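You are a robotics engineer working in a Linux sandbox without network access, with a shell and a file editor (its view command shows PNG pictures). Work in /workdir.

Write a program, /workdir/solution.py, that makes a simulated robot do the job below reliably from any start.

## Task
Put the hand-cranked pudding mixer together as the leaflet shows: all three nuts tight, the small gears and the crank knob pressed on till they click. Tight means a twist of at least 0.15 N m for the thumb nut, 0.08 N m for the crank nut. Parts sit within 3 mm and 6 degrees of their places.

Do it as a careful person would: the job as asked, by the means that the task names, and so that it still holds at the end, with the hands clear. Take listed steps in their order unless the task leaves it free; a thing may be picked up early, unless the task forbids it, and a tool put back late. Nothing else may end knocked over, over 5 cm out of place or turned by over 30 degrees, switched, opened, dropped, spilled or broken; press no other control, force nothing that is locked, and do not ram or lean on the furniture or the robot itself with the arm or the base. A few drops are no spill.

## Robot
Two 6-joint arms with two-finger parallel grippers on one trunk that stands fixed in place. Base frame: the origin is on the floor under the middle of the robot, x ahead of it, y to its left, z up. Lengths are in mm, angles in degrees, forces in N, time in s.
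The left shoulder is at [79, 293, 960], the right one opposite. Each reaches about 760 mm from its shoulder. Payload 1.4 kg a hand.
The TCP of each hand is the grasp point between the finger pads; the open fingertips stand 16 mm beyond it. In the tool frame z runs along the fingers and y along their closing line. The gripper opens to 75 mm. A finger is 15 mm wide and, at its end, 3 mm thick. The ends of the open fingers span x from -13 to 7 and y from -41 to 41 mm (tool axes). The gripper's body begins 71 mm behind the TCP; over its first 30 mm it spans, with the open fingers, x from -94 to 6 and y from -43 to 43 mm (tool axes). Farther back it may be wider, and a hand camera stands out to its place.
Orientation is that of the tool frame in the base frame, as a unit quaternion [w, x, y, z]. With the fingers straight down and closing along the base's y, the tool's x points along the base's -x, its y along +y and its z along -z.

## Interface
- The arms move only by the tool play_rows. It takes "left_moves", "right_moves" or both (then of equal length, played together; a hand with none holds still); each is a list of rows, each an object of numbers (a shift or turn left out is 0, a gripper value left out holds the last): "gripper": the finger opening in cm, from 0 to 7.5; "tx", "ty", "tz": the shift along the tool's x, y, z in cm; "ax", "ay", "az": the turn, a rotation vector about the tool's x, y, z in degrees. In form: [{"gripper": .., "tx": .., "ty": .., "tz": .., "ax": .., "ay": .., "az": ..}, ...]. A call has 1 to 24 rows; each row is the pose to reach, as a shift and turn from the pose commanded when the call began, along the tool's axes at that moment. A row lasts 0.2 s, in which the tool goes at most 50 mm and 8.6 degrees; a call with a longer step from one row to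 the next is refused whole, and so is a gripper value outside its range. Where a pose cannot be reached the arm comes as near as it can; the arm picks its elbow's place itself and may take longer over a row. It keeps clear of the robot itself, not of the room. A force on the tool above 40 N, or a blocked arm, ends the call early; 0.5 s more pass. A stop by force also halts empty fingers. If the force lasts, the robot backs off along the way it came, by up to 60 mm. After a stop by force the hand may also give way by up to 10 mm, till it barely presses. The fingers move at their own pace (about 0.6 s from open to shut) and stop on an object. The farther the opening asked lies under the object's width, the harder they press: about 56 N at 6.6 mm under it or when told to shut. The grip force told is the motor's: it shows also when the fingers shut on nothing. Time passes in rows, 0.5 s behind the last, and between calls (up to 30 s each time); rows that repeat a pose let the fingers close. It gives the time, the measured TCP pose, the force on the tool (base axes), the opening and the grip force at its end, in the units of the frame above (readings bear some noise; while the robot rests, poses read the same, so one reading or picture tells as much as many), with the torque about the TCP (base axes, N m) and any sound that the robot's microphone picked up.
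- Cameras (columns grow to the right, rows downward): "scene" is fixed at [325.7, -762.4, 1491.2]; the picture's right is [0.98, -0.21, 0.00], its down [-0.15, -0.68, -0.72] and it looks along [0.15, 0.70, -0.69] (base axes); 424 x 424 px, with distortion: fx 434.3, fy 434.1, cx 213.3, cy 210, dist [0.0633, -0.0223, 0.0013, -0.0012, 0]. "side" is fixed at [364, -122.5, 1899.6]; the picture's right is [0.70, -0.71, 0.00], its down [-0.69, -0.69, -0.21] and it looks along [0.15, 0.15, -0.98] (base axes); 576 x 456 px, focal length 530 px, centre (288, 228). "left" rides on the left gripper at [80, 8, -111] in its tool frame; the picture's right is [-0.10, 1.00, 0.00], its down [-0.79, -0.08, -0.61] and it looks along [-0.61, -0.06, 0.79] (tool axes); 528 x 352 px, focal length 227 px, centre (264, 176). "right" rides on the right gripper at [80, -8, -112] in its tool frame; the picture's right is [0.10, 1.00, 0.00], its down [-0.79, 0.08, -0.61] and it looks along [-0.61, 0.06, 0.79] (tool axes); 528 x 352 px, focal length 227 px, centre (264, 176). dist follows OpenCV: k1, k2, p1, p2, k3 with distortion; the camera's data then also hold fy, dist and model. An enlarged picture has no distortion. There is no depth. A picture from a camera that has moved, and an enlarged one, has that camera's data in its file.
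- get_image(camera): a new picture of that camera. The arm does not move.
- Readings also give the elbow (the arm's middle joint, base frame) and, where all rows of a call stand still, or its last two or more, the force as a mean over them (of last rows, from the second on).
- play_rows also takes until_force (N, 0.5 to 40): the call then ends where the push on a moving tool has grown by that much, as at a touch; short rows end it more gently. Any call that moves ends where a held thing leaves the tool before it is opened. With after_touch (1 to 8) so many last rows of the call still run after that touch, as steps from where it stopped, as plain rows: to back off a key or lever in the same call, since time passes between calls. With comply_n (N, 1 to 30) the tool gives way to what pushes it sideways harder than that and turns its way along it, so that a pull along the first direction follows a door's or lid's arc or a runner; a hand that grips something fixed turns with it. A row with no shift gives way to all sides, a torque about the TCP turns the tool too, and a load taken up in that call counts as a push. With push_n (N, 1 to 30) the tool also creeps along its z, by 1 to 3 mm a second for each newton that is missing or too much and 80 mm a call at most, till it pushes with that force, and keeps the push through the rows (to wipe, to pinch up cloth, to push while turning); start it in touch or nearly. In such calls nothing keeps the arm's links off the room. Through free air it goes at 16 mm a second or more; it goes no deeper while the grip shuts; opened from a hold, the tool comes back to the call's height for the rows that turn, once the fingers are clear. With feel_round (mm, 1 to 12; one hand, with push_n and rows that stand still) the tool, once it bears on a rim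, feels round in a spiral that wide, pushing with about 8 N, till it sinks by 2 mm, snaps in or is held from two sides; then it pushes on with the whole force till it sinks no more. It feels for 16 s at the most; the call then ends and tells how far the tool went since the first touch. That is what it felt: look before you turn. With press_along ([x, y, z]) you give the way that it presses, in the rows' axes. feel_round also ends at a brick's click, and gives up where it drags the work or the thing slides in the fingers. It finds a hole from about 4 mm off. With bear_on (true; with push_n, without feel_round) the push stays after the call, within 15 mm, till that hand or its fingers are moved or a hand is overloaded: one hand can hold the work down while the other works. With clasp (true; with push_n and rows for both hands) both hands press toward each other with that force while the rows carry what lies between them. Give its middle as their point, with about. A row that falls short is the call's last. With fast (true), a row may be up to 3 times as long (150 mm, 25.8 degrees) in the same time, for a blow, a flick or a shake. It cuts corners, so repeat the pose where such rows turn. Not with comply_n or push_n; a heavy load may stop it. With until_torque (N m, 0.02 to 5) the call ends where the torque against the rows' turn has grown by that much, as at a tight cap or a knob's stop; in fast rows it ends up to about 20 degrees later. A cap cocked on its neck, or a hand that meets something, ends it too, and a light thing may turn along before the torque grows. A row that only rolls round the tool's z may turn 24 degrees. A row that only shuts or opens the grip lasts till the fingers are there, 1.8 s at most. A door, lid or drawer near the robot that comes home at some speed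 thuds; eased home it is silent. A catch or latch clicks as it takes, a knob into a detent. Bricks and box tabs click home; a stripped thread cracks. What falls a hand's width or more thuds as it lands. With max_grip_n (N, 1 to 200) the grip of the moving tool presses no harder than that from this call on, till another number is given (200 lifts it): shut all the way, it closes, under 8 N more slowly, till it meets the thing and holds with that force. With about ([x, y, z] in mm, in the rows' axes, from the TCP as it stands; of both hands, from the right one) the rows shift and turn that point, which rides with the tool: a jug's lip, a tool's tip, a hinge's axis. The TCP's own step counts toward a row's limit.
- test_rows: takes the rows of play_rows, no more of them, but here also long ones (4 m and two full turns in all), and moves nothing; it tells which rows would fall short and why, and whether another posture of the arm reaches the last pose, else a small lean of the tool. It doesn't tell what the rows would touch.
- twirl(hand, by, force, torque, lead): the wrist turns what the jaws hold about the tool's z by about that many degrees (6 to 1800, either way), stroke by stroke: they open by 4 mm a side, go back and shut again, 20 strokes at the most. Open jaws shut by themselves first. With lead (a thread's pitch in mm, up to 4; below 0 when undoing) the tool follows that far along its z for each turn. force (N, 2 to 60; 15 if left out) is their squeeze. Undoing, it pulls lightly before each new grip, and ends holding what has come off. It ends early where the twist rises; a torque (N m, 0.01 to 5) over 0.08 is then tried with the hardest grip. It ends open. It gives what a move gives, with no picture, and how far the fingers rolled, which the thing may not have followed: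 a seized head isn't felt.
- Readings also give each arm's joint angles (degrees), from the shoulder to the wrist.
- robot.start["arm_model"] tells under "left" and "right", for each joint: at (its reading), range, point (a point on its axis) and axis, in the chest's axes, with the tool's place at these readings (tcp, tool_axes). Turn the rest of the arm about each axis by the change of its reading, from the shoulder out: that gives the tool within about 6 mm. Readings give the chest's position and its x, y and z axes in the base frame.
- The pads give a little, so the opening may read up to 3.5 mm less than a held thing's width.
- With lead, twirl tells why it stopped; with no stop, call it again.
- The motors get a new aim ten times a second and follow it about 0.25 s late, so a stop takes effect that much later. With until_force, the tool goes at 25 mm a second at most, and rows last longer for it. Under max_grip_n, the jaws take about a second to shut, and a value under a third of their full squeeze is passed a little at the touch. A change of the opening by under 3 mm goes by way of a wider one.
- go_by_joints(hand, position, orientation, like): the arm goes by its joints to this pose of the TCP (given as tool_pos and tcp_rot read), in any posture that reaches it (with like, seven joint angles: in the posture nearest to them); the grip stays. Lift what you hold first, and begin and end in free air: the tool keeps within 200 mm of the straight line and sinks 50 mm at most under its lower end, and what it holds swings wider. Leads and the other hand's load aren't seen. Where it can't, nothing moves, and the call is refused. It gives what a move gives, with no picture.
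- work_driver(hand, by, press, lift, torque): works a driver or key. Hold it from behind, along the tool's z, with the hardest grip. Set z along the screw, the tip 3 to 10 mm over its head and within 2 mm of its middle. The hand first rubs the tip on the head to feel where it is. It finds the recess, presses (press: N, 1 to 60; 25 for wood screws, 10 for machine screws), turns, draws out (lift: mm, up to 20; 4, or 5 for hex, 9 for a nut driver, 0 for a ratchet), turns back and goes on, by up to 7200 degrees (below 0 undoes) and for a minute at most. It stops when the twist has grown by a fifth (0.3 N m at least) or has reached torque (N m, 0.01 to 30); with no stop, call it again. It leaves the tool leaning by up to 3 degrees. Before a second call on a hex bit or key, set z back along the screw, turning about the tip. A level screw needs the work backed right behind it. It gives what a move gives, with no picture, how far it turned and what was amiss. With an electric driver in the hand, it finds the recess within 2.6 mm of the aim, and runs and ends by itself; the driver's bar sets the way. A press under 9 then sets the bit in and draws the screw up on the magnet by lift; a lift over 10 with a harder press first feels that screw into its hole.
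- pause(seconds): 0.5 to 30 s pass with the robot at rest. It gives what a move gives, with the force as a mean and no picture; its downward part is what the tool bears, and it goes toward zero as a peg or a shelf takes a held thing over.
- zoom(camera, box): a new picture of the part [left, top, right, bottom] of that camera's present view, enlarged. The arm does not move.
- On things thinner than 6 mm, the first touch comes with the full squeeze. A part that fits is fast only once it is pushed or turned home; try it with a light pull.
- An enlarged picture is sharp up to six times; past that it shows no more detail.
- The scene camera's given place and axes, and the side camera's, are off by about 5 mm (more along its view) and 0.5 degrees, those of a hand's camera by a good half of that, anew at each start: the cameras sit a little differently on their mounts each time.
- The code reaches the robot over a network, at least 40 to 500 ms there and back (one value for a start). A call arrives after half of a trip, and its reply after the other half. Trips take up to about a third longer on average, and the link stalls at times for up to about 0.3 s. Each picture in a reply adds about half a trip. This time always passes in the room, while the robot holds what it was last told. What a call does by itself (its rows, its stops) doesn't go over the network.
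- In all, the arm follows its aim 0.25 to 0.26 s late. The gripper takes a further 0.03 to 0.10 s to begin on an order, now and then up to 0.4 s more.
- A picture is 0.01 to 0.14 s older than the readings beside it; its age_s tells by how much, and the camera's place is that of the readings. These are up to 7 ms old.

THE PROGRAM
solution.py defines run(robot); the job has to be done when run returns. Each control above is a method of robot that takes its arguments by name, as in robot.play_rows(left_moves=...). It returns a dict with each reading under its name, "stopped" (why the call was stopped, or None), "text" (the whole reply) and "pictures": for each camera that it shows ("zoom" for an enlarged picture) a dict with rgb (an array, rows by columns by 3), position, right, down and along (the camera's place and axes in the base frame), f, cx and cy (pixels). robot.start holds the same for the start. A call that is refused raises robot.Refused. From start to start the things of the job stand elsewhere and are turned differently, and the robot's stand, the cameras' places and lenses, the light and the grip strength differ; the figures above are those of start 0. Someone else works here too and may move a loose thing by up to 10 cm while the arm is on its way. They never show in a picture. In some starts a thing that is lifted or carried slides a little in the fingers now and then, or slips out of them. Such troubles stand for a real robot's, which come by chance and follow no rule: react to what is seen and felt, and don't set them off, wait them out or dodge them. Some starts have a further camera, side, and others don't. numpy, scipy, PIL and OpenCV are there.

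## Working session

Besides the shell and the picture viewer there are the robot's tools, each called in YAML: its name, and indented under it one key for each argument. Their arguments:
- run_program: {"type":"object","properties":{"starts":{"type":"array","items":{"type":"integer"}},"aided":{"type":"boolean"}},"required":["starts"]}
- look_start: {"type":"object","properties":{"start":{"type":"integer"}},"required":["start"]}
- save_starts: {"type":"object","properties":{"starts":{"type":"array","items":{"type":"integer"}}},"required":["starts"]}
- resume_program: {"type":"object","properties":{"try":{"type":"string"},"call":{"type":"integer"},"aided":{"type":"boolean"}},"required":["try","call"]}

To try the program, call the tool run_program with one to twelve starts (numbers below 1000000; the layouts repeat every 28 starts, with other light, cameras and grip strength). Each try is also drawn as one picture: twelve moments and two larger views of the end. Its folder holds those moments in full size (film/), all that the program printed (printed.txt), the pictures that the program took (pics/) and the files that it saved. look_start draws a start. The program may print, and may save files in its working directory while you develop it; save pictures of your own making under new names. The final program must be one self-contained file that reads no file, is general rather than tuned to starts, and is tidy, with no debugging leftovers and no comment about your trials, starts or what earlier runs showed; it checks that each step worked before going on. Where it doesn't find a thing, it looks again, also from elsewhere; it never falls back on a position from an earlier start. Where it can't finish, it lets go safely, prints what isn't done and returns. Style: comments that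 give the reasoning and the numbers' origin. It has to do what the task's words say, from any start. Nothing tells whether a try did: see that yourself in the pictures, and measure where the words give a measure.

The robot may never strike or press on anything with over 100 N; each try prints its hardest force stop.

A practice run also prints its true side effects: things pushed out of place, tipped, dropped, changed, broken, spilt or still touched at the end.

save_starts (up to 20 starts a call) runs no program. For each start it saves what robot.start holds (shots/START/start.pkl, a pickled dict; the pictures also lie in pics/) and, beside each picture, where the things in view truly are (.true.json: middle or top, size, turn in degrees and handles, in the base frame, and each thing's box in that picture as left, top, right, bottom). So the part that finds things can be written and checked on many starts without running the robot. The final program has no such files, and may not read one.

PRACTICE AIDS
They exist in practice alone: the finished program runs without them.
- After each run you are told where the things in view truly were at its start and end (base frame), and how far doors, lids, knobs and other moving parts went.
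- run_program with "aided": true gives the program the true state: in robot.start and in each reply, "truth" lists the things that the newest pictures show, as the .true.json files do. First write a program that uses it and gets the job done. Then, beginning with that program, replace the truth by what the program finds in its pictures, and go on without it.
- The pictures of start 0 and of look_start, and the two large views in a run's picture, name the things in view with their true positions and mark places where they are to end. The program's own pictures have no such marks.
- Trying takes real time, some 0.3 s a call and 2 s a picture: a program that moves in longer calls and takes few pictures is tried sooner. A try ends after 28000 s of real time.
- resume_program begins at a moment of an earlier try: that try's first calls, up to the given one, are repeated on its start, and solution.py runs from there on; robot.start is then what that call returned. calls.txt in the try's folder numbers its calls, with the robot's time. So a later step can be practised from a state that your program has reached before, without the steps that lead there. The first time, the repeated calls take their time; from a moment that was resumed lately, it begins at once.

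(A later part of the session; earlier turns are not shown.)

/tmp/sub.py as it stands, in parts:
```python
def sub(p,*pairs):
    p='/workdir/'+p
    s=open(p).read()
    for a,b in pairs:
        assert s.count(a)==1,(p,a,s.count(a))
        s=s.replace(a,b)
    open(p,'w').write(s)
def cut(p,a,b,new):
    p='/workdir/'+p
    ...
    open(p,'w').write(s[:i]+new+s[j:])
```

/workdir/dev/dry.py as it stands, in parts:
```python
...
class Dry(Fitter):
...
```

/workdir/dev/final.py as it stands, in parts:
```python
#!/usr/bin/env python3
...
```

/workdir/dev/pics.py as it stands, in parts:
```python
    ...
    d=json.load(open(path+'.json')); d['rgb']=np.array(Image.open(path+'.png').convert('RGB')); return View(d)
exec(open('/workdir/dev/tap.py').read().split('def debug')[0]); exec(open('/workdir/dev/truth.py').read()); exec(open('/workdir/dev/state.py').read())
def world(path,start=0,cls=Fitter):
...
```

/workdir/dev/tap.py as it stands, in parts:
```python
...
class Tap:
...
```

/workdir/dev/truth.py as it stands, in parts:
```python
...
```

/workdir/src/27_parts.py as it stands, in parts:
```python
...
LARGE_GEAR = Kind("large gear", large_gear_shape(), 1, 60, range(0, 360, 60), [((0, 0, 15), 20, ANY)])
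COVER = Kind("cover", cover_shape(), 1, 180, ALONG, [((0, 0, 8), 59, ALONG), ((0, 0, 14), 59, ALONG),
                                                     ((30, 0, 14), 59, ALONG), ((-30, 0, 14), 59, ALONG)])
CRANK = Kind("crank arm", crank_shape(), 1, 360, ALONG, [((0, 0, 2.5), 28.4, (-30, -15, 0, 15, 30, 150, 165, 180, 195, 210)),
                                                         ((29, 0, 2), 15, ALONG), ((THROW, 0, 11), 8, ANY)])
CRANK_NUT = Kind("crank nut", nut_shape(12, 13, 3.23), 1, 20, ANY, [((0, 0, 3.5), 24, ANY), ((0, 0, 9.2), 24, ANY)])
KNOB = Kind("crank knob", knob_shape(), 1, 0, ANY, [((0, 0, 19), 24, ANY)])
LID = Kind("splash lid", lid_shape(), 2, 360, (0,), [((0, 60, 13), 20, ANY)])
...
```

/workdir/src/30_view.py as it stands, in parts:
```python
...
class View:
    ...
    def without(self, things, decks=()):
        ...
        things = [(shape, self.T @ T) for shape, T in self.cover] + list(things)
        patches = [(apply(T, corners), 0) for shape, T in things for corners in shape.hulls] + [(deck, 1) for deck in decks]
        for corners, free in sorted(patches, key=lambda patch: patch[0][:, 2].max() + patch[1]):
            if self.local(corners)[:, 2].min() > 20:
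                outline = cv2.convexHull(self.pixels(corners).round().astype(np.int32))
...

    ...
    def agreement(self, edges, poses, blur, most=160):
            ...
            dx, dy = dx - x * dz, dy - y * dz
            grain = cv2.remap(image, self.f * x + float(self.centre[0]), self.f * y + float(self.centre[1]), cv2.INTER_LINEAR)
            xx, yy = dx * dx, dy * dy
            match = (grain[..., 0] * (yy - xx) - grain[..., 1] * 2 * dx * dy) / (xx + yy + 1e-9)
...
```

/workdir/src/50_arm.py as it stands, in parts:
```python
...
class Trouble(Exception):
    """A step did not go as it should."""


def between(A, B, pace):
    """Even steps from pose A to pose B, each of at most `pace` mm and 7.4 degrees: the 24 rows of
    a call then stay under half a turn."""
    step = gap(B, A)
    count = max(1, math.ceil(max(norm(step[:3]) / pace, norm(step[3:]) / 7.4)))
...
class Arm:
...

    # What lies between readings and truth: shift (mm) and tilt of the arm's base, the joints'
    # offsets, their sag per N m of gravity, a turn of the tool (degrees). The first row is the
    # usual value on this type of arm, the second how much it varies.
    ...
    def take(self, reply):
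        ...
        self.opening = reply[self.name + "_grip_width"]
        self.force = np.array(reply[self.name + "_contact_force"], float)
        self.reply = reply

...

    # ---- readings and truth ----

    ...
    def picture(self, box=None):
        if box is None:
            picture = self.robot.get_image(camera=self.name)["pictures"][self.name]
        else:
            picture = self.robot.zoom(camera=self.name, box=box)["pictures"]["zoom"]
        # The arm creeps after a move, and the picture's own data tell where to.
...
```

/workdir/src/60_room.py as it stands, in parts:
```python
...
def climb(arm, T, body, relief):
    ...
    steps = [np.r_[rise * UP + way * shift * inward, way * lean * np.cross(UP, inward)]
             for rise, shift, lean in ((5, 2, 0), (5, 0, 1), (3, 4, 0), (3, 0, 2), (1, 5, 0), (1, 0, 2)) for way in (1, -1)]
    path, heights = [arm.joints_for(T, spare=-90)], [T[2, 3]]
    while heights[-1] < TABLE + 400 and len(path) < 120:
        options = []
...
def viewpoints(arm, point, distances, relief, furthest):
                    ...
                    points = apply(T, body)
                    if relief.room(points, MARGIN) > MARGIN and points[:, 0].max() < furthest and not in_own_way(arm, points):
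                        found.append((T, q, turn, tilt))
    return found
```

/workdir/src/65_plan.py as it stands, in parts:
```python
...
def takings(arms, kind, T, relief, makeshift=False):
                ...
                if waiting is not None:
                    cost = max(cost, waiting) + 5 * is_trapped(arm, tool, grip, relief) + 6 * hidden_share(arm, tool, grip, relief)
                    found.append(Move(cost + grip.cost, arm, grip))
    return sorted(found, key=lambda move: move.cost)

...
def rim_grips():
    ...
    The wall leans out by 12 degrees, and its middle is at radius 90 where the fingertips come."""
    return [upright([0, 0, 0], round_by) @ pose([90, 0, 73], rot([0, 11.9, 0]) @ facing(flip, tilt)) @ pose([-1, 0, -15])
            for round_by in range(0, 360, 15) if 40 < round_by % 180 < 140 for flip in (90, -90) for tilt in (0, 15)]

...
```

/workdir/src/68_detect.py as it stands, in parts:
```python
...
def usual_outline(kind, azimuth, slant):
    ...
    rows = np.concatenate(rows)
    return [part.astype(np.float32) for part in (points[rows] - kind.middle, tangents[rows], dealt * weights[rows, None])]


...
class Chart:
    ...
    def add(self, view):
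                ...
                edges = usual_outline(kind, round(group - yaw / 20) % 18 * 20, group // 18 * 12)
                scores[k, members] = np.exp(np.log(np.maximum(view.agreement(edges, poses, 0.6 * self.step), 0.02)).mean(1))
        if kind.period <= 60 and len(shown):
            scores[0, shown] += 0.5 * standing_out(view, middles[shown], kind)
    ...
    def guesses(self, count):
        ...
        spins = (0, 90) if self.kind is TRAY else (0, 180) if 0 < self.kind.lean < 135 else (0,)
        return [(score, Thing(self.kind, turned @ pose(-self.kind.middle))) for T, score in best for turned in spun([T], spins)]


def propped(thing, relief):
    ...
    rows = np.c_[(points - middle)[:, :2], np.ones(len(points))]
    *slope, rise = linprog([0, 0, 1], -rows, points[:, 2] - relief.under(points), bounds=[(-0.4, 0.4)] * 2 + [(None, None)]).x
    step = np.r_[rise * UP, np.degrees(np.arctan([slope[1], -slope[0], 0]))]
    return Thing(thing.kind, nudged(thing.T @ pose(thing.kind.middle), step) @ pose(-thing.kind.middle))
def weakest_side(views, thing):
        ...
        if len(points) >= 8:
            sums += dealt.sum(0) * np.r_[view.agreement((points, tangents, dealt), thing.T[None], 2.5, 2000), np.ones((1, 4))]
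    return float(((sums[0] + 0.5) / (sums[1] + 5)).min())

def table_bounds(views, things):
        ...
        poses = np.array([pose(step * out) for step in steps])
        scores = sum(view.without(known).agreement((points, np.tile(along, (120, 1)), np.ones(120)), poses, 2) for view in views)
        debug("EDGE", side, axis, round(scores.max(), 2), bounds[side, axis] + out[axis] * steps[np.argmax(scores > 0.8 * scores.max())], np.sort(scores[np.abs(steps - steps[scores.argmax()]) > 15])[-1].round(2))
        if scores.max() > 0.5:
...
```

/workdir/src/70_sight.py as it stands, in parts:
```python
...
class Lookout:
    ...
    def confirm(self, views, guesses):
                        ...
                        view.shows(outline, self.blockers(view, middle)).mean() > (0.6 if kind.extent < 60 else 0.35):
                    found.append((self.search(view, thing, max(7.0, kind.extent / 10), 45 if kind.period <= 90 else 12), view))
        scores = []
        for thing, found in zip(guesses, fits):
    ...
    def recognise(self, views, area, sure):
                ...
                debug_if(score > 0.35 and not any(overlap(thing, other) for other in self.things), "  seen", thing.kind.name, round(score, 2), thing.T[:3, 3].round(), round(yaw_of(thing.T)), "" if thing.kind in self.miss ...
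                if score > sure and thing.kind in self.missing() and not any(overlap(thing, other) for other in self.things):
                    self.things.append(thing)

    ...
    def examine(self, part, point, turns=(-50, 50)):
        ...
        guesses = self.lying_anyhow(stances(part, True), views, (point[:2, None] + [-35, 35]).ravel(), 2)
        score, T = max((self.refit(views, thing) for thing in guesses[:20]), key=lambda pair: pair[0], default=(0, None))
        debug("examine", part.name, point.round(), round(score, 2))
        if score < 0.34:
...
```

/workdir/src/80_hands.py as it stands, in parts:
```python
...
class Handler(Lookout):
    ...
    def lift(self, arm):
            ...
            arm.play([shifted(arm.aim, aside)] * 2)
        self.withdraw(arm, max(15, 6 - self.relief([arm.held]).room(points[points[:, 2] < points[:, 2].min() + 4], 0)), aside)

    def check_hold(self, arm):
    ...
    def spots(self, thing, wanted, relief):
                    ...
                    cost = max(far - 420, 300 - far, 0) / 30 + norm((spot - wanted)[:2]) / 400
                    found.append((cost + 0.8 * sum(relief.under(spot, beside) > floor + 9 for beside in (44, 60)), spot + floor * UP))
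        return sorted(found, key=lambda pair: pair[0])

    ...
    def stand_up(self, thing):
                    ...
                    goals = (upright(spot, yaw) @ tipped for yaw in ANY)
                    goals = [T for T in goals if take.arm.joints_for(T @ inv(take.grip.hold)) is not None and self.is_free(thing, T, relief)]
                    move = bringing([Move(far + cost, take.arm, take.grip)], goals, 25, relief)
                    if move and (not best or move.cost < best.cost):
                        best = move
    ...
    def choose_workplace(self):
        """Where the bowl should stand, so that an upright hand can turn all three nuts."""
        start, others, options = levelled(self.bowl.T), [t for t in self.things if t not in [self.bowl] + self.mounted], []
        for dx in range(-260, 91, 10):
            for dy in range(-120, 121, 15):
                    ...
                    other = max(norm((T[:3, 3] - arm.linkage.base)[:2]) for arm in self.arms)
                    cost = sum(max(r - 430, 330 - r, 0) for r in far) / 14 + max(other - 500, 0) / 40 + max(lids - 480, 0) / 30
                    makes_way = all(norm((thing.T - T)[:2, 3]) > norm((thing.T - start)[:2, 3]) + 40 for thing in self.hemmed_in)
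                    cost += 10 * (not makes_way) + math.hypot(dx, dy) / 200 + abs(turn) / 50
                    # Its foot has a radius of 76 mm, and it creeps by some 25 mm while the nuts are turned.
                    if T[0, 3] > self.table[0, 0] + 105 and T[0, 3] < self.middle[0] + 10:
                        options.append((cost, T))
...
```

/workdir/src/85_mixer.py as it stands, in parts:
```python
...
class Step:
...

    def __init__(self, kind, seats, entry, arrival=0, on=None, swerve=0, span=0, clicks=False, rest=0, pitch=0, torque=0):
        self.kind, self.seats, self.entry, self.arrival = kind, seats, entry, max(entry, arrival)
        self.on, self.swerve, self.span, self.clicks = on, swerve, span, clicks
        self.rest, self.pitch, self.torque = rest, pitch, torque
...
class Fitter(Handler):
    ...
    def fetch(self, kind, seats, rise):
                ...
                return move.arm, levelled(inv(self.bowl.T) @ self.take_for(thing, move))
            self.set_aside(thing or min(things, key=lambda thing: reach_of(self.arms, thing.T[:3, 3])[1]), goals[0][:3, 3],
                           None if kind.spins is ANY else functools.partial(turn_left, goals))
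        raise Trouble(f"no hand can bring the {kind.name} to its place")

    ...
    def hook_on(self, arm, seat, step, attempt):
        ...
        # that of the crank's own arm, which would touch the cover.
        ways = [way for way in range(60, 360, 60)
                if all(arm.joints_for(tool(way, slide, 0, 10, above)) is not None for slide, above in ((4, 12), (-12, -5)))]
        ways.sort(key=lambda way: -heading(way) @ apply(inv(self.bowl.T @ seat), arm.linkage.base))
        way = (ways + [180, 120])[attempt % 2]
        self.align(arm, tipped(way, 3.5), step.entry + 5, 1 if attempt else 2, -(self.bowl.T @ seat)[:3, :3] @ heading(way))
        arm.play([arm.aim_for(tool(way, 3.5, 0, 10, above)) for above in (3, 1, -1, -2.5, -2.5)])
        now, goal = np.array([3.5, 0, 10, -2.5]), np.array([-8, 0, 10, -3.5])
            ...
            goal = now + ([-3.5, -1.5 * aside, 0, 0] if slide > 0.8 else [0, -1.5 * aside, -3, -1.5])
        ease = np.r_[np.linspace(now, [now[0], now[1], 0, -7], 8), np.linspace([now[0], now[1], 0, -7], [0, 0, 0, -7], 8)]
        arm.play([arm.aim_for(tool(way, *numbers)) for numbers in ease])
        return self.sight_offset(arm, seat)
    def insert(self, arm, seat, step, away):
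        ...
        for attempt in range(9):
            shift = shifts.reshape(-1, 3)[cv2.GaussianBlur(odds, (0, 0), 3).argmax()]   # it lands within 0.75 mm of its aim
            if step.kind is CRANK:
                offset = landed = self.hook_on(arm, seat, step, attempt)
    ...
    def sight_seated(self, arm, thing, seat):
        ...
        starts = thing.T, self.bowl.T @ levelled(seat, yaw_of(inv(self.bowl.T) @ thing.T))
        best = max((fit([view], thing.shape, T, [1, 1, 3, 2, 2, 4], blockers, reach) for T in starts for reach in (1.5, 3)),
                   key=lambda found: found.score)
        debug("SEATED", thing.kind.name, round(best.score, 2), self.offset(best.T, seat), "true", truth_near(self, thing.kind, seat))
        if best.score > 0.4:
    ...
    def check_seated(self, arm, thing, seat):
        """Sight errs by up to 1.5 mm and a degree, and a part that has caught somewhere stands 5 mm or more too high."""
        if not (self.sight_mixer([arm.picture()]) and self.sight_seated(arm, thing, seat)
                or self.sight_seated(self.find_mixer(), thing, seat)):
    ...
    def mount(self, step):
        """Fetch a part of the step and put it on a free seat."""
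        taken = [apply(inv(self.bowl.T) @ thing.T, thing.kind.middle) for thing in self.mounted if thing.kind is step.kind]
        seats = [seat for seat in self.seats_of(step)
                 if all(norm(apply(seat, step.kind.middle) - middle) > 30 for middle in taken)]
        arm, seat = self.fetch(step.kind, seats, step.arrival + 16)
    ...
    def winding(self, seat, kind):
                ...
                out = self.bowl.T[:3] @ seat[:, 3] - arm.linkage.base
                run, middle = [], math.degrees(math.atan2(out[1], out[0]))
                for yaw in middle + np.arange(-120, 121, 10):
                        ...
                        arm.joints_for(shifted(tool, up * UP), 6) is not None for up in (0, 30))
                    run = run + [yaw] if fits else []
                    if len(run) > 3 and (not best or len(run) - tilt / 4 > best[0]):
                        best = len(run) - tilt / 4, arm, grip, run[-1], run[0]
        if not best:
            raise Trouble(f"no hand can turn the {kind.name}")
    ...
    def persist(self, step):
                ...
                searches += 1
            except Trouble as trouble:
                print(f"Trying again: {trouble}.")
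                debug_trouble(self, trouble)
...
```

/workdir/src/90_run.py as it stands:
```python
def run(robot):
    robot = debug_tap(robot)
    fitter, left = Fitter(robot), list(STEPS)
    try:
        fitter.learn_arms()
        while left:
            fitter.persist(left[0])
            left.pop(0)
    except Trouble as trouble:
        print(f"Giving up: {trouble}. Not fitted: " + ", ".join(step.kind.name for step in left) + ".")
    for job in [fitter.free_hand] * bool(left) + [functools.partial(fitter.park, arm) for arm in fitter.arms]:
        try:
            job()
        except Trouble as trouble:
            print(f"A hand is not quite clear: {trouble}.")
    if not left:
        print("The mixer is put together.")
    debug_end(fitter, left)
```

```bash
cd /workdir; cat > /tmp/e.py <<'E'
exec(open('/tmp/sub.py').read())
sub('src/27_parts.py',
('''COVER = Kind("cover", cover_shape(), 1, 180, ALONG, [((0, 0, 8), 59, ALONG), ((0, 0, 14), 59, ALONG),
                                                     ((30, 0, 14), 59, ALONG), ((-30, 0, 14), 59, ALONG)])
CRANK = Kind("crank arm", crank_shape(), 1, 360, ALONG, [((0, 0, 2.5), 28.4, (-30, -15, 0, 15, 30, 150, 165, 180, 195, 210)),
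                                                         ((29, 0, 2), 15, ALONG), ((THROW, 0, 11), 8, ANY)])
''','''COVER = Kind("cover", cover_shape(), 1, 180, ALONG,
             [((0, 0, 8), 59, ALONG), ((0, 0, 14), 59, ALONG), ((30, 0, 14), 59, ALONG), ((-30, 0, 14), 59, ALONG)])
CRANK = Kind("crank arm", crank_shape(), 1, 360, ALONG,
             [((0, 0, 2.5), 28.4, (*range(-30, 31, 15), *range(150, 211, 15))),
              ((29, 0, 2), 15, ALONG), ((THROW, 0, 11), 8, ANY)])
'''))
sub('src/30_view.py',
('''        patches = [(apply(T, corners), 0) for shape, T in things for corners in shape.hulls] + [(deck, 1) for deck in decks]
''','''        patches = [(apply(T, corners), 0) for shape, T in things for corners in shape.hulls]
        patches += [(deck, 1) for deck in decks]
'''),
('''            grain = cv2.remap(image, self.f * x + float(self.centre[0]), self.f * y + float(self.centre[1]), cv2.INTER_LINEAR)
''','''            u, v = self.f * x + float(self.centre[0]), self.f * y + float(self.centre[1])
            grain = cv2.remap(image, u, v, cv2.INTER_LINEAR)
'''))
sub('src/60_room.py',
('''             for rise, shift, lean in ((5, 2, 0), (5, 0, 1), (3, 4, 0), (3, 0, 2), (1, 5, 0), (1, 0, 2)) for way in (1, -1)]
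''','''             for rise, shift, lean in ((5, 2, 0), (5, 0, 1), (3, 4, 0), (3, 0, 2), (1, 5, 0), (1, 0, 2))
             for way in (1, -1)]
'''),
('''                    if relief.room(points, MARGIN) > MARGIN and points[:, 0].max() < furthest and not in_own_way(arm, points):
''','''                    clear = relief.room(points, MARGIN) > MARGIN and points[:, 0].max() < furthest
                    if clear and not in_own_way(arm, points):
'''))
sub('src/65_plan.py',
('''                    cost = max(cost, waiting) + 5 * is_trapped(arm, tool, grip, relief) + 6 * hidden_share(arm, tool, grip, relief)
''','''                    cost = max(cost, waiting) + 5 * is_trapped(arm, tool, grip, relief)
                    cost += 6 * hidden_share(arm, tool, grip, relief)
'''),
('''    return [upright([0, 0, 0], round_by) @ pose([90, 0, 73], rot([0, 11.9, 0]) @ facing(flip, tilt)) @ pose([-1, 0, -15])
''','''    wall = pose([90, 0, 73], rot([0, 11.9, 0]))
    return [upright([0, 0, 0], round_by) @ wall @ pose(R=facing(flip, tilt)) @ pose([-1, 0, -15])
'''))
sub('src/68_detect.py',
('''    return [part.astype(np.float32) for part in (points[rows] - kind.middle, tangents[rows], dealt * weights[rows, None])]
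''','''    edges = points[rows] - kind.middle, tangents[rows], dealt * weights[rows, None]
    return [part.astype(np.float32) for part in edges]
'''),
('''                scores[k, members] = np.exp(np.log(np.maximum(view.agreement(edges, poses, 0.6 * self.step), 0.02)).mean(1))
''','''                columns = np.maximum(view.agreement(edges, poses, 0.6 * self.step), 0.02)
                scores[k, members] = np.exp(np.log(columns).mean(1))
'''),
('''        return [(score, Thing(self.kind, turned @ pose(-self.kind.middle))) for T, score in best for turned in spun([T], spins)]
''','''        return [(score, Thing(self.kind, turned @ pose(-self.kind.middle)))
                for T, score in best for turned in spun([T], spins)]
'''),
('''    *slope, rise = linprog([0, 0, 1], -rows, points[:, 2] - relief.under(points), bounds=[(-0.4, 0.4)] * 2 + [(None, None)]).x
''','''    bounds = [(-0.4, 0.4), (-0.4, 0.4), (None, None)]
    *slope, rise = linprog([0, 0, 1], -rows, points[:, 2] - relief.under(points), bounds=bounds).x
'''),
('''            sums += dealt.sum(0) * np.r_[view.agreement((points, tangents, dealt), thing.T[None], 2.5, 2000), np.ones((1, 4))]
''','''            scores = view.agreement((points, tangents, dealt), thing.T[None], 2.5, 2000)
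            sums += dealt.sum(0) * np.r_[scores, np.ones((1, 4))]
'''),
('''        scores = sum(view.without(known).agreement((points, np.tile(along, (120, 1)), np.ones(120)), poses, 2) for view in views)
''','''        line = points, np.tile(along, (120, 1)), np.ones(120)
        scores = sum(view.without(known).agreement(line, poses, 2) for view in views)
'''))
sub('src/70_sight.py',
('''                    found.append((self.search(view, thing, max(7.0, kind.extent / 10), 45 if kind.period <= 90 else 12), view))
''','''                    radius, swing = max(7.0, kind.extent / 10), 45 if kind.period <= 90 else 12
                    found.append((self.search(view, thing, radius, swing), view))
'''),
('''                if score > sure and thing.kind in self.missing() and not any(overlap(thing, other) for other in self.things):
''','''                wanted = score > sure and thing.kind in self.missing()
                if wanted and not any(overlap(thing, other) for other in self.things):
'''),
('''        score, T = max((self.refit(views, thing) for thing in guesses[:20]), key=lambda pair: pair[0], default=(0, None))
''','''        fits = [self.refit(views, thing) for thing in guesses[:20]]
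        score, T = max(fits, key=lambda pair: pair[0], default=(0, None))
'''))
sub('src/80_hands.py',
('''        self.withdraw(arm, max(15, 6 - self.relief([arm.held]).room(points[points[:, 2] < points[:, 2].min() + 4], 0)), aside)
''','''        foot = points[points[:, 2] < points[:, 2].min() + 4]
        self.withdraw(arm, max(15, 6 - self.relief([arm.held]).room(foot, 0)), aside)
'''),
('''                    found.append((cost + 0.8 * sum(relief.under(spot, beside) > floor + 9 for beside in (44, 60)), spot + floor * UP))
''','''                    cost += 0.8 * sum(relief.under(spot, beside) > floor + 9 for beside in (44, 60))
                    found.append((cost, spot + floor * UP))
'''),
('''                    goals = [T for T in goals if take.arm.joints_for(T @ inv(take.grip.hold)) is not None and self.is_free(thing, T, relief)]
''','''                    goals = [T for T in goals if take.arm.joints_for(T @ inv(take.grip.hold)) is not None
                             and self.is_free(thing, T, relief)]
'''),
('''        """Where the bowl should stand, so that an upright hand can turn all three nuts."""
        start, others, options = levelled(self.bowl.T), [t for t in self.things if t not in [self.bowl] + self.mounted], []
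''','''        """Where the bowl should stand, so that an upright hand can turn all three nuts: it does so
        between 330 and 430 mm from its arm's foot, and reaches 460 mm at the most."""
        start, options = levelled(self.bowl.T), []
        others = [thing for thing in self.things if thing not in [self.bowl] + self.mounted]
'''),
('''                    cost = sum(max(r - 430, 330 - r, 0) for r in far) / 14 + max(other - 500, 0) / 40 + max(lids - 480, 0) / 30
                    makes_way = all(norm((thing.T - T)[:2, 3]) > norm((thing.T - start)[:2, 3]) + 40 for thing in self.hemmed_in)
''','''                    cost = sum(max(r - 430, 330 - r, 0) for r in far) / 14
                    cost += max(other - 500, 0) / 40 + max(lids - 480, 0) / 30
                    makes_way = all(norm((thing.T - T)[:2, 3]) > norm((thing.T - start)[:2, 3]) + 40
                                    for thing in self.hemmed_in)
'''))
sub('src/85_mixer.py',
('''    def __init__(self, kind, seats, entry, arrival=0, on=None, swerve=0, span=0, clicks=False, rest=0, pitch=0, torque=0):
''','''    def __init__(self, kind, seats, entry, arrival=0, on=None, swerve=0, span=0, clicks=False,
                 rest=0, pitch=0, torque=0):
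'''),
('''            self.set_aside(thing or min(things, key=lambda thing: reach_of(self.arms, thing.T[:3, 3])[1]), goals[0][:3, 3],
                           None if kind.spins is ANY else functools.partial(turn_left, goals))
''','''            thing = thing or min(things, key=lambda thing: reach_of(self.arms, thing.T[:3, 3])[1])
            self.set_aside(thing, goals[0][:3, 3], None if kind.spins is ANY else functools.partial(turn_left, goals))
'''),
('''        ways = [way for way in range(60, 360, 60)
                if all(arm.joints_for(tool(way, slide, 0, 10, above)) is not None for slide, above in ((4, 12), (-12, -5)))]
''','''        ways = [way for way in range(60, 360, 60) if all(arm.joints_for(tool(way, slide, 0, 10, above)) is not None
                                                         for slide, above in ((4, 12), (-12, -5)))]
'''),
('''        self.align(arm, tipped(way, 3.5), step.entry + 5, 1 if attempt else 2, -(self.bowl.T @ seat)[:3, :3] @ heading(way))
''','''        draw = -(self.bowl.T @ seat)[:3, :3] @ heading(way)
        self.align(arm, tipped(way, 3.5), step.entry + 5, 1 if attempt else 2, draw)
'''),
('''        ease = np.r_[np.linspace(now, [now[0], now[1], 0, -7], 8), np.linspace([now[0], now[1], 0, -7], [0, 0, 0, -7], 8)]
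''','''        level = [now[0], now[1], 0, -7]
        ease = np.r_[np.linspace(now, level, 8), np.linspace(level, [0, 0, 0, -7], 8)]
'''),
('''            shift = shifts.reshape(-1, 3)[cv2.GaussianBlur(odds, (0, 0), 3).argmax()]   # it lands within 0.75 mm of its aim
''','''            # The part lands within 0.75 mm (three cells) of its aim.
            shift = shifts.reshape(-1, 3)[cv2.GaussianBlur(odds, (0, 0), 3).argmax()]
'''),
('''        best = max((fit([view], thing.shape, T, [1, 1, 3, 2, 2, 4], blockers, reach) for T in starts for reach in (1.5, 3)),
                   key=lambda found: found.score)
''','''        fits = [fit([view], thing.shape, T, [1, 1, 3, 2, 2, 4], blockers, reach) for T in starts for reach in (1.5, 3)]
        best = max(fits, key=lambda found: found.score)
'''),
('''        """Sight errs by up to 1.5 mm and a degree, and a part that has caught somewhere stands 5 mm or more too high."""
''','''        """Sight errs by up to 1.5 mm and a degree; a part that has caught stands 5 mm or more too high."""
'''),
('''        taken = [apply(inv(self.bowl.T) @ thing.T, thing.kind.middle) for thing in self.mounted if thing.kind is step.kind]
''','''        taken = [apply(inv(self.bowl.T) @ thing.T, thing.kind.middle)
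                 for thing in self.mounted if thing.kind is step.kind]
'''),
('''            except Trouble as trouble:
                print(f"Trying again: {trouble}.")''','''            except MISHAPS as trouble:
                print(f"Trying again: {trouble}.")'''))
sub('src/50_arm.py',('''    """A step did not go as it should."""

''','''    """A step did not go as it should."""


# A picture that shows nothing of use may also leave a fit with no solution.
MISHAPS = (Trouble, ValueError, np.linalg.LinAlgError, cv2.error)

'''),('''    # What lies between readings and truth: shift (mm) and tilt of the arm's base, the joints'
''','''    # What the readings leave out: shift (mm) and tilt of the arm's base, the joints'
'''),('    # ---- readings and truth ----','    # ---- from readings to poses and back ----'))
open('/workdir/src/00_head.py','w').write('''"""Put the hand-cranked pudding mixer together.

The arms are soft and their readings are some millimetres and degrees off, while a pin takes a part
from about 1 mm off. So all the work is done by sight: the parts' edges are fitted to the pictures of
the hand cameras, and a held part and its seat are measured in the same picture.

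1. Each arm looks at the bowl from six postures, which gives its own errors (Lookout.learn_arms).
2. The hand cameras go over the table and find all the things (Lookout.find_missing).
3. The bowl is slid to where upright fingers can turn its nuts (Handler.bring_bowl).
4. The leaflet's steps (STEPS) are done in their order. Each part is fetched, put on its pin, pressed
   home and looked at; a nut is then wound tight (Fitter.mount, Fitter.wind).

Whatever does not look or feel right raises Trouble. The hand is then freed, the mixer and any lost
part are looked for anew, a fallen part is stood up, and the step goes on from there (Fitter.persist).
"""

''')
open('/workdir/src/90_run.py','w').write('''def run(robot):
    robot = debug_tap(robot)
    fitter, left = Fitter(robot), list(STEPS)
    try:
        fitter.learn_arms()
        while left:
            fitter.persist(left[0])
            left.pop(0)
        print("The mixer is put together.")
    except MISHAPS as trouble:
        print(f"Giving up: {trouble}. Not done: " + ", ".join(step.kind.name for step in left) + ".")
    for job in [fitter.free_hand] * bool(left) + [functools.partial(fitter.park, arm) for arm in fitter.arms]:
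        try:
            job()
        except MISHAPS as trouble:
            print(f"A hand is not quite clear: {trouble}.")
    debug_end(fitter, left)
''')
E
python3 /tmp/e.py; python3 dev/final.py; awk 'length>120{print FNR": "$0}' solution.py; python3 -m pyflakes solution.py 2>&1 | head; cat dev/lib.py | head -12; python3 dev/lint.py | head -40
```

```text
2908 lines
python3.13: No module named pyflakes
import glob, pickle, json, sys, os
_src=''.join(open(f).read() for f in sorted(glob.glob('/workdir/src/*.py')))
exec(compile(_src,'src','exec'))
from PIL import Image, ImageDraw
sys.path.insert(0,'/workdir/dev')
from mont import mont
def draw(view,items,up=1,things=(),gain=1.0):
    im=np.clip(view.rgb*float(gain),0,255).astype(np.uint8)
    im=cv2.resize(im,None,fx=up,fy=up,interpolation=cv2.INTER_CUBIC)
    for k,(shape,T) in enumerate(items):
        p,t,w=view.outline(shape,T,list(things)+[i for j,i in enumerate(items) if j!=k])
        if len(p)==0: continue
unused x in hand_points
unused k in bowl_shape
unused k in beater_shape
unused outline in underside
unused ys in underside
unused fingers in find_mount
unused spread in find_mount
unused inward in climb
unused tilts in grips_of
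unused relief in grips_of
unused wall in rim_grips
unused shown in usual_outline
unused ways in usual_outline
unused total in add
unused spins in guesses
unused level in guesses
unused relief in lying_anyhow
unused shape in refit
unused blockers in refit
unused table in find_missing
unused x in find_missing
unused y in find_missing
unused near in find_missing
unused aside in find_missing
unused spread in search
unused relief in rim_grip
unused on_bowl in seats_of
unused swing in wiggle
unused part in wiggle
unused tool in wiggle
unused blockers in sight_seated
unused taken in mount
```

```bash
cd /workdir; cat > dev/lint.py <<'E'
import ast,builtins,re,collections
s=open('/workdir/solution.py').read(); t=ast.parse(s)
loads=collections.Counter(n.id for n in ast.walk(t) if isinstance(n,ast.Name) and isinstance(n.ctx,ast.Load))
attrs=collections.Counter(n.attr for n in ast.walk(t) if isinstance(n,ast.Attribute) and isinstance(n.ctx,ast.Load))
top=set()
for n in t.body:
    if isinstance(n,(ast.FunctionDef,ast.ClassDef)): top.add(n.name)
    elif isinstance(n,ast.Assign): top|={m.id for x in n.targets for m in ast.walk(x) if isinstance(m,ast.Name)}
    elif isinstance(n,(ast.Import,ast.ImportFrom)): top|={(a.asname or a.name) for a in n.names}
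print('unused globals',[x for x in top if not loads[x]])
for c in [n for n in t.body if isinstance(n,ast.ClassDef)]:
    print(end=''.join(f'unused method {c.name}.{f.name}\n' for f in c.body if isinstance(f,ast.FunctionDef) and not attrs[f.name] and not f.name.startswith('__')))
print('unused attrs',{n.attr for n in ast.walk(t) if isinstance(n,ast.Attribute) and isinstance(n.ctx,ast.Store) and not attrs[n.attr]})
fs=[f for n in t.body for f in ([n] if isinstance(n,ast.FunctionDef) else n.body if isinstance(n,ast.ClassDef) else []) if isinstance(f,ast.FunctionDef)]
for f in fs:
    st={n.id for n in ast.walk(f) if isinstance(n,ast.Name) and isinstance(n.ctx,ast.Store)}|{a.arg for a in ast.walk(f) if isinstance(a,ast.arg)}|{g.name for g in ast.walk(f) if isinstance(g,(ast.FunctionDef,ast.ExceptHandler)) and g is not f and g.name}
    ld={n.id for n in ast.walk(f) if isinstance(n,ast.Name) and isinstance(n.ctx,ast.Load)}
    for x in st-ld-{'_','self'}: print('unused',x,'in',f.name)
    for x in ld-st-top-set(dir(builtins)): print('UNDEFINED',x,'in',f.name)
E
python3 dev/lint.py; cat > /tmp/v.py <<'E'
exec(open('/workdir/dev/pics.py').read())
L,a,vs=at_state('043_start45','trouble1',2)
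h=a.hold.copy()
print(L.sight_held(a,vs[1])); print(gap(a.hold,h))
E
OMP_NUM_THREADS=1 python3 /tmp/v.py;  OMP_NUM_THREADS=1 timeout 200 python3 dev/dry.py 4 5 3
```

```text
unused globals []
unused attrs {'force'}
unused total in add
held 0.65 [-1.66 -0.05  1.87  5.41 -0.86 13.98] 24.3
True
[-1.66 -0.05  1.87  5.41 -0.86 13.98]
4 ok asides 1 rows 2011 30 s
     WORKPLACE 3.2 [ 455. -184.  720.] [ 405. -169.  720.] -48 []
     TROUBLE no hand can take the crank nut in mount/fetch/set_aside/ways_to_take
     WORKPLACE 3.6 [ 405. -169.  721.] [ 435. -199.  721.] -63 []
5 ok asides 5 rows 2372 34 s
     WORKPLACE 4.2 [540. 208. 720.] [420. 133. 720.] -105 ['large gear', 'small gear']
```

```bash
cd /workdir; cat > /tmp/e.py <<'E'
exec(open('/tmp/sub.py').read())
sub('src/50_arm.py',('''        self.force = np.array(reply[self.name + "_contact_force"], float)
''',''))
open('/workdir/dev/state.py','a').write('''Arm.force=property(lambda s:np.array(s.reply.get(s.name+"_contact_force",0),float))
''')
sub('src/85_mixer.py',
('''                run, middle = [], math''','''                yaws, middle = [], math'''),
('''                    run = run + [yaw] if fits else []
                    if len(run) > 3 and (not best or len(run) - tilt / 4 > best[0]):
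                        best = len(run) - tilt / 4, arm, grip, run[-1], run[0]
''','''                    yaws = yaws + [yaw] if fits else []
                    if len(yaws) > 3 and (not best or len(yaws) - tilt / 4 > best[0]):
                        best = len(yaws) - tilt / 4, arm, grip, yaws[-1], yaws[0]
'''))
E
python3 /tmp/e.py; grep -n "\.reply" src/*.py | grep -v debug; python3 dev/final.py; python3 dev/lint.py
```

```text
src/50_arm.py:50:        self.reply = reply
src/50_arm.py:57:        self.clicked |= bool(re.search(r"heard.*(snap|click)", self.reply["text"]))
src/50_arm.py:58:        return self.reply
2907 lines
unused globals ['run']
unused attrs set()
unused total in add
```

```bash
cd /workdir; cat > /tmp/e.py <<'E'
exec(open('/tmp/sub.py').read())
cut('src/50_arm.py','''        self.reply = reply
''','''    # ---- from readings''','''
    def ask(self, control, **arguments):
        try:
            return getattr(self.robot, control)(**arguments)
        except self.robot.Refused as refusal:
            raise Trouble(f"the robot refused {control}: {refusal}") from None

    def call(self, control, **arguments):
        reply = self.ask(control, **arguments)
        self.take(reply)
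        self.clicked |= bool(re.search(r"heard.*(snap|click)", reply["text"]))
        return reply

''')
sub('src/50_arm.py',('self.robot.get_image(camera=self.name)["pictures"]','self.ask("get_image", camera=self.name)["pictures"]'),
('self.robot.zoom(camera=self.name, box=box)["pictures"]','self.ask("zoom", camera=self.name, box=box)["pictures"]'))
open('/workdir/dev/state.py','a').write('''_take=Arm.take
def _take2(s,r): _take(s,r); s.reply=r
Arm.take=_take2
''')
E
python3 /tmp/e.py; python3 dev/final.py; python3 dev/lint.py; sed -n '/^class Arm/,/def base_error/p' solution.py; grep -nE "#|\"\"\"" solution.py | grep -iE "\b(start|starts|trial|run|runs|earlier|observed|showed|tested|debug)\b"; cp solution.py /tmp/final1.py
```

```text
2910 lines
unused globals ['run']
unused attrs set()
unused total in add
class Arm:
    """Poses are true ones in the table's frame, unless they are called `read` or `aim`."""

    # What the readings leave out: shift (mm) and tilt of the arm's base, the joints'
    # offsets, their sag per N m of gravity, a turn of the tool (degrees). The first row is the
    # usual value on this type of arm, the second how much it varies.
    USUAL = np.array([0, 0, 0, 0, -0.8, 0, 0, 0, 0, 0, 0, 0, 0, 0.03, 0.02, 0.3, 0.85, 0, 0, 0, 0.0])
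    VARIES = np.array([12, 6, 5, 0.3, 0.35, 0.01, 0.7, 0.7, 1, 3, 2.5, 3.5, 0.01, 0.02, 0.08, 0.12, 0.3, 0.01,
                       0.15, 0.1, 0.01])
    PLAY = np.array([0.11, 0.05, 0.04, 0.04, 0.06, 0.06])       # slack in the joints, degrees

    def __init__(self, robot, name):
        self.robot, self.name = robot, name
        model, chest = robot.start["arm_model"][name], np.round(robot.start["chest position"])
        self.linkage = Linkage(chest + [*model["point"][0][:2], model["point"][1][2]])
        self.side = 1 if name == "left" else -1
        self.errors = self.USUAL.copy()
        self.take(robot.start)
        self.aim, self.lag, self.tries, self.adrift = self.read, np.zeros(6), 0, False
        self.told_mounts = [inv(self.read) @ camera_pose(robot.start["pictures"][name])]
        self.mount = self.told_mount = self.told_mounts[0]      # the camera in the tool's frame
        self.camera = View(robot.start["pictures"][name])
        self.held = self.hold = self.grip = None        # the thing in the fingers, its pose there, the Grip
        self.clicked = False

    def take(self, reply):
        w, x, y, z = reply[self.name + "_tcp_rot"]
        self.read = pose(reply[self.name + "_tool_pos"], Rotation.from_quat([x, y, z, w]).as_matrix())
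        self.opening = reply[self.name + "_grip_width"]

    def ask(self, control, **arguments):
        try:
            return getattr(self.robot, control)(**arguments)
        except self.robot.Refused as refusal:
            raise Trouble(f"the robot refused {control}: {refusal}") from None

    def call(self, control, **arguments):
        reply = self.ask(control, **arguments)
        self.take(reply)
        self.clicked |= bool(re.search(r"heard.*(snap|click)", reply["text"]))
        return reply

    # ---- from readings to poses and back ----

    def base_error(self):
898:    signs of the right arm; the lengths are those of robot.start["arm_model"]."""
2588:        """Start the crank on its hexagon, which has no lead-in and 0.3 mm of play.
2708:        """The arm, its grip and the longest run of the hand's headings in which it can hold a nut on its stud."""
```

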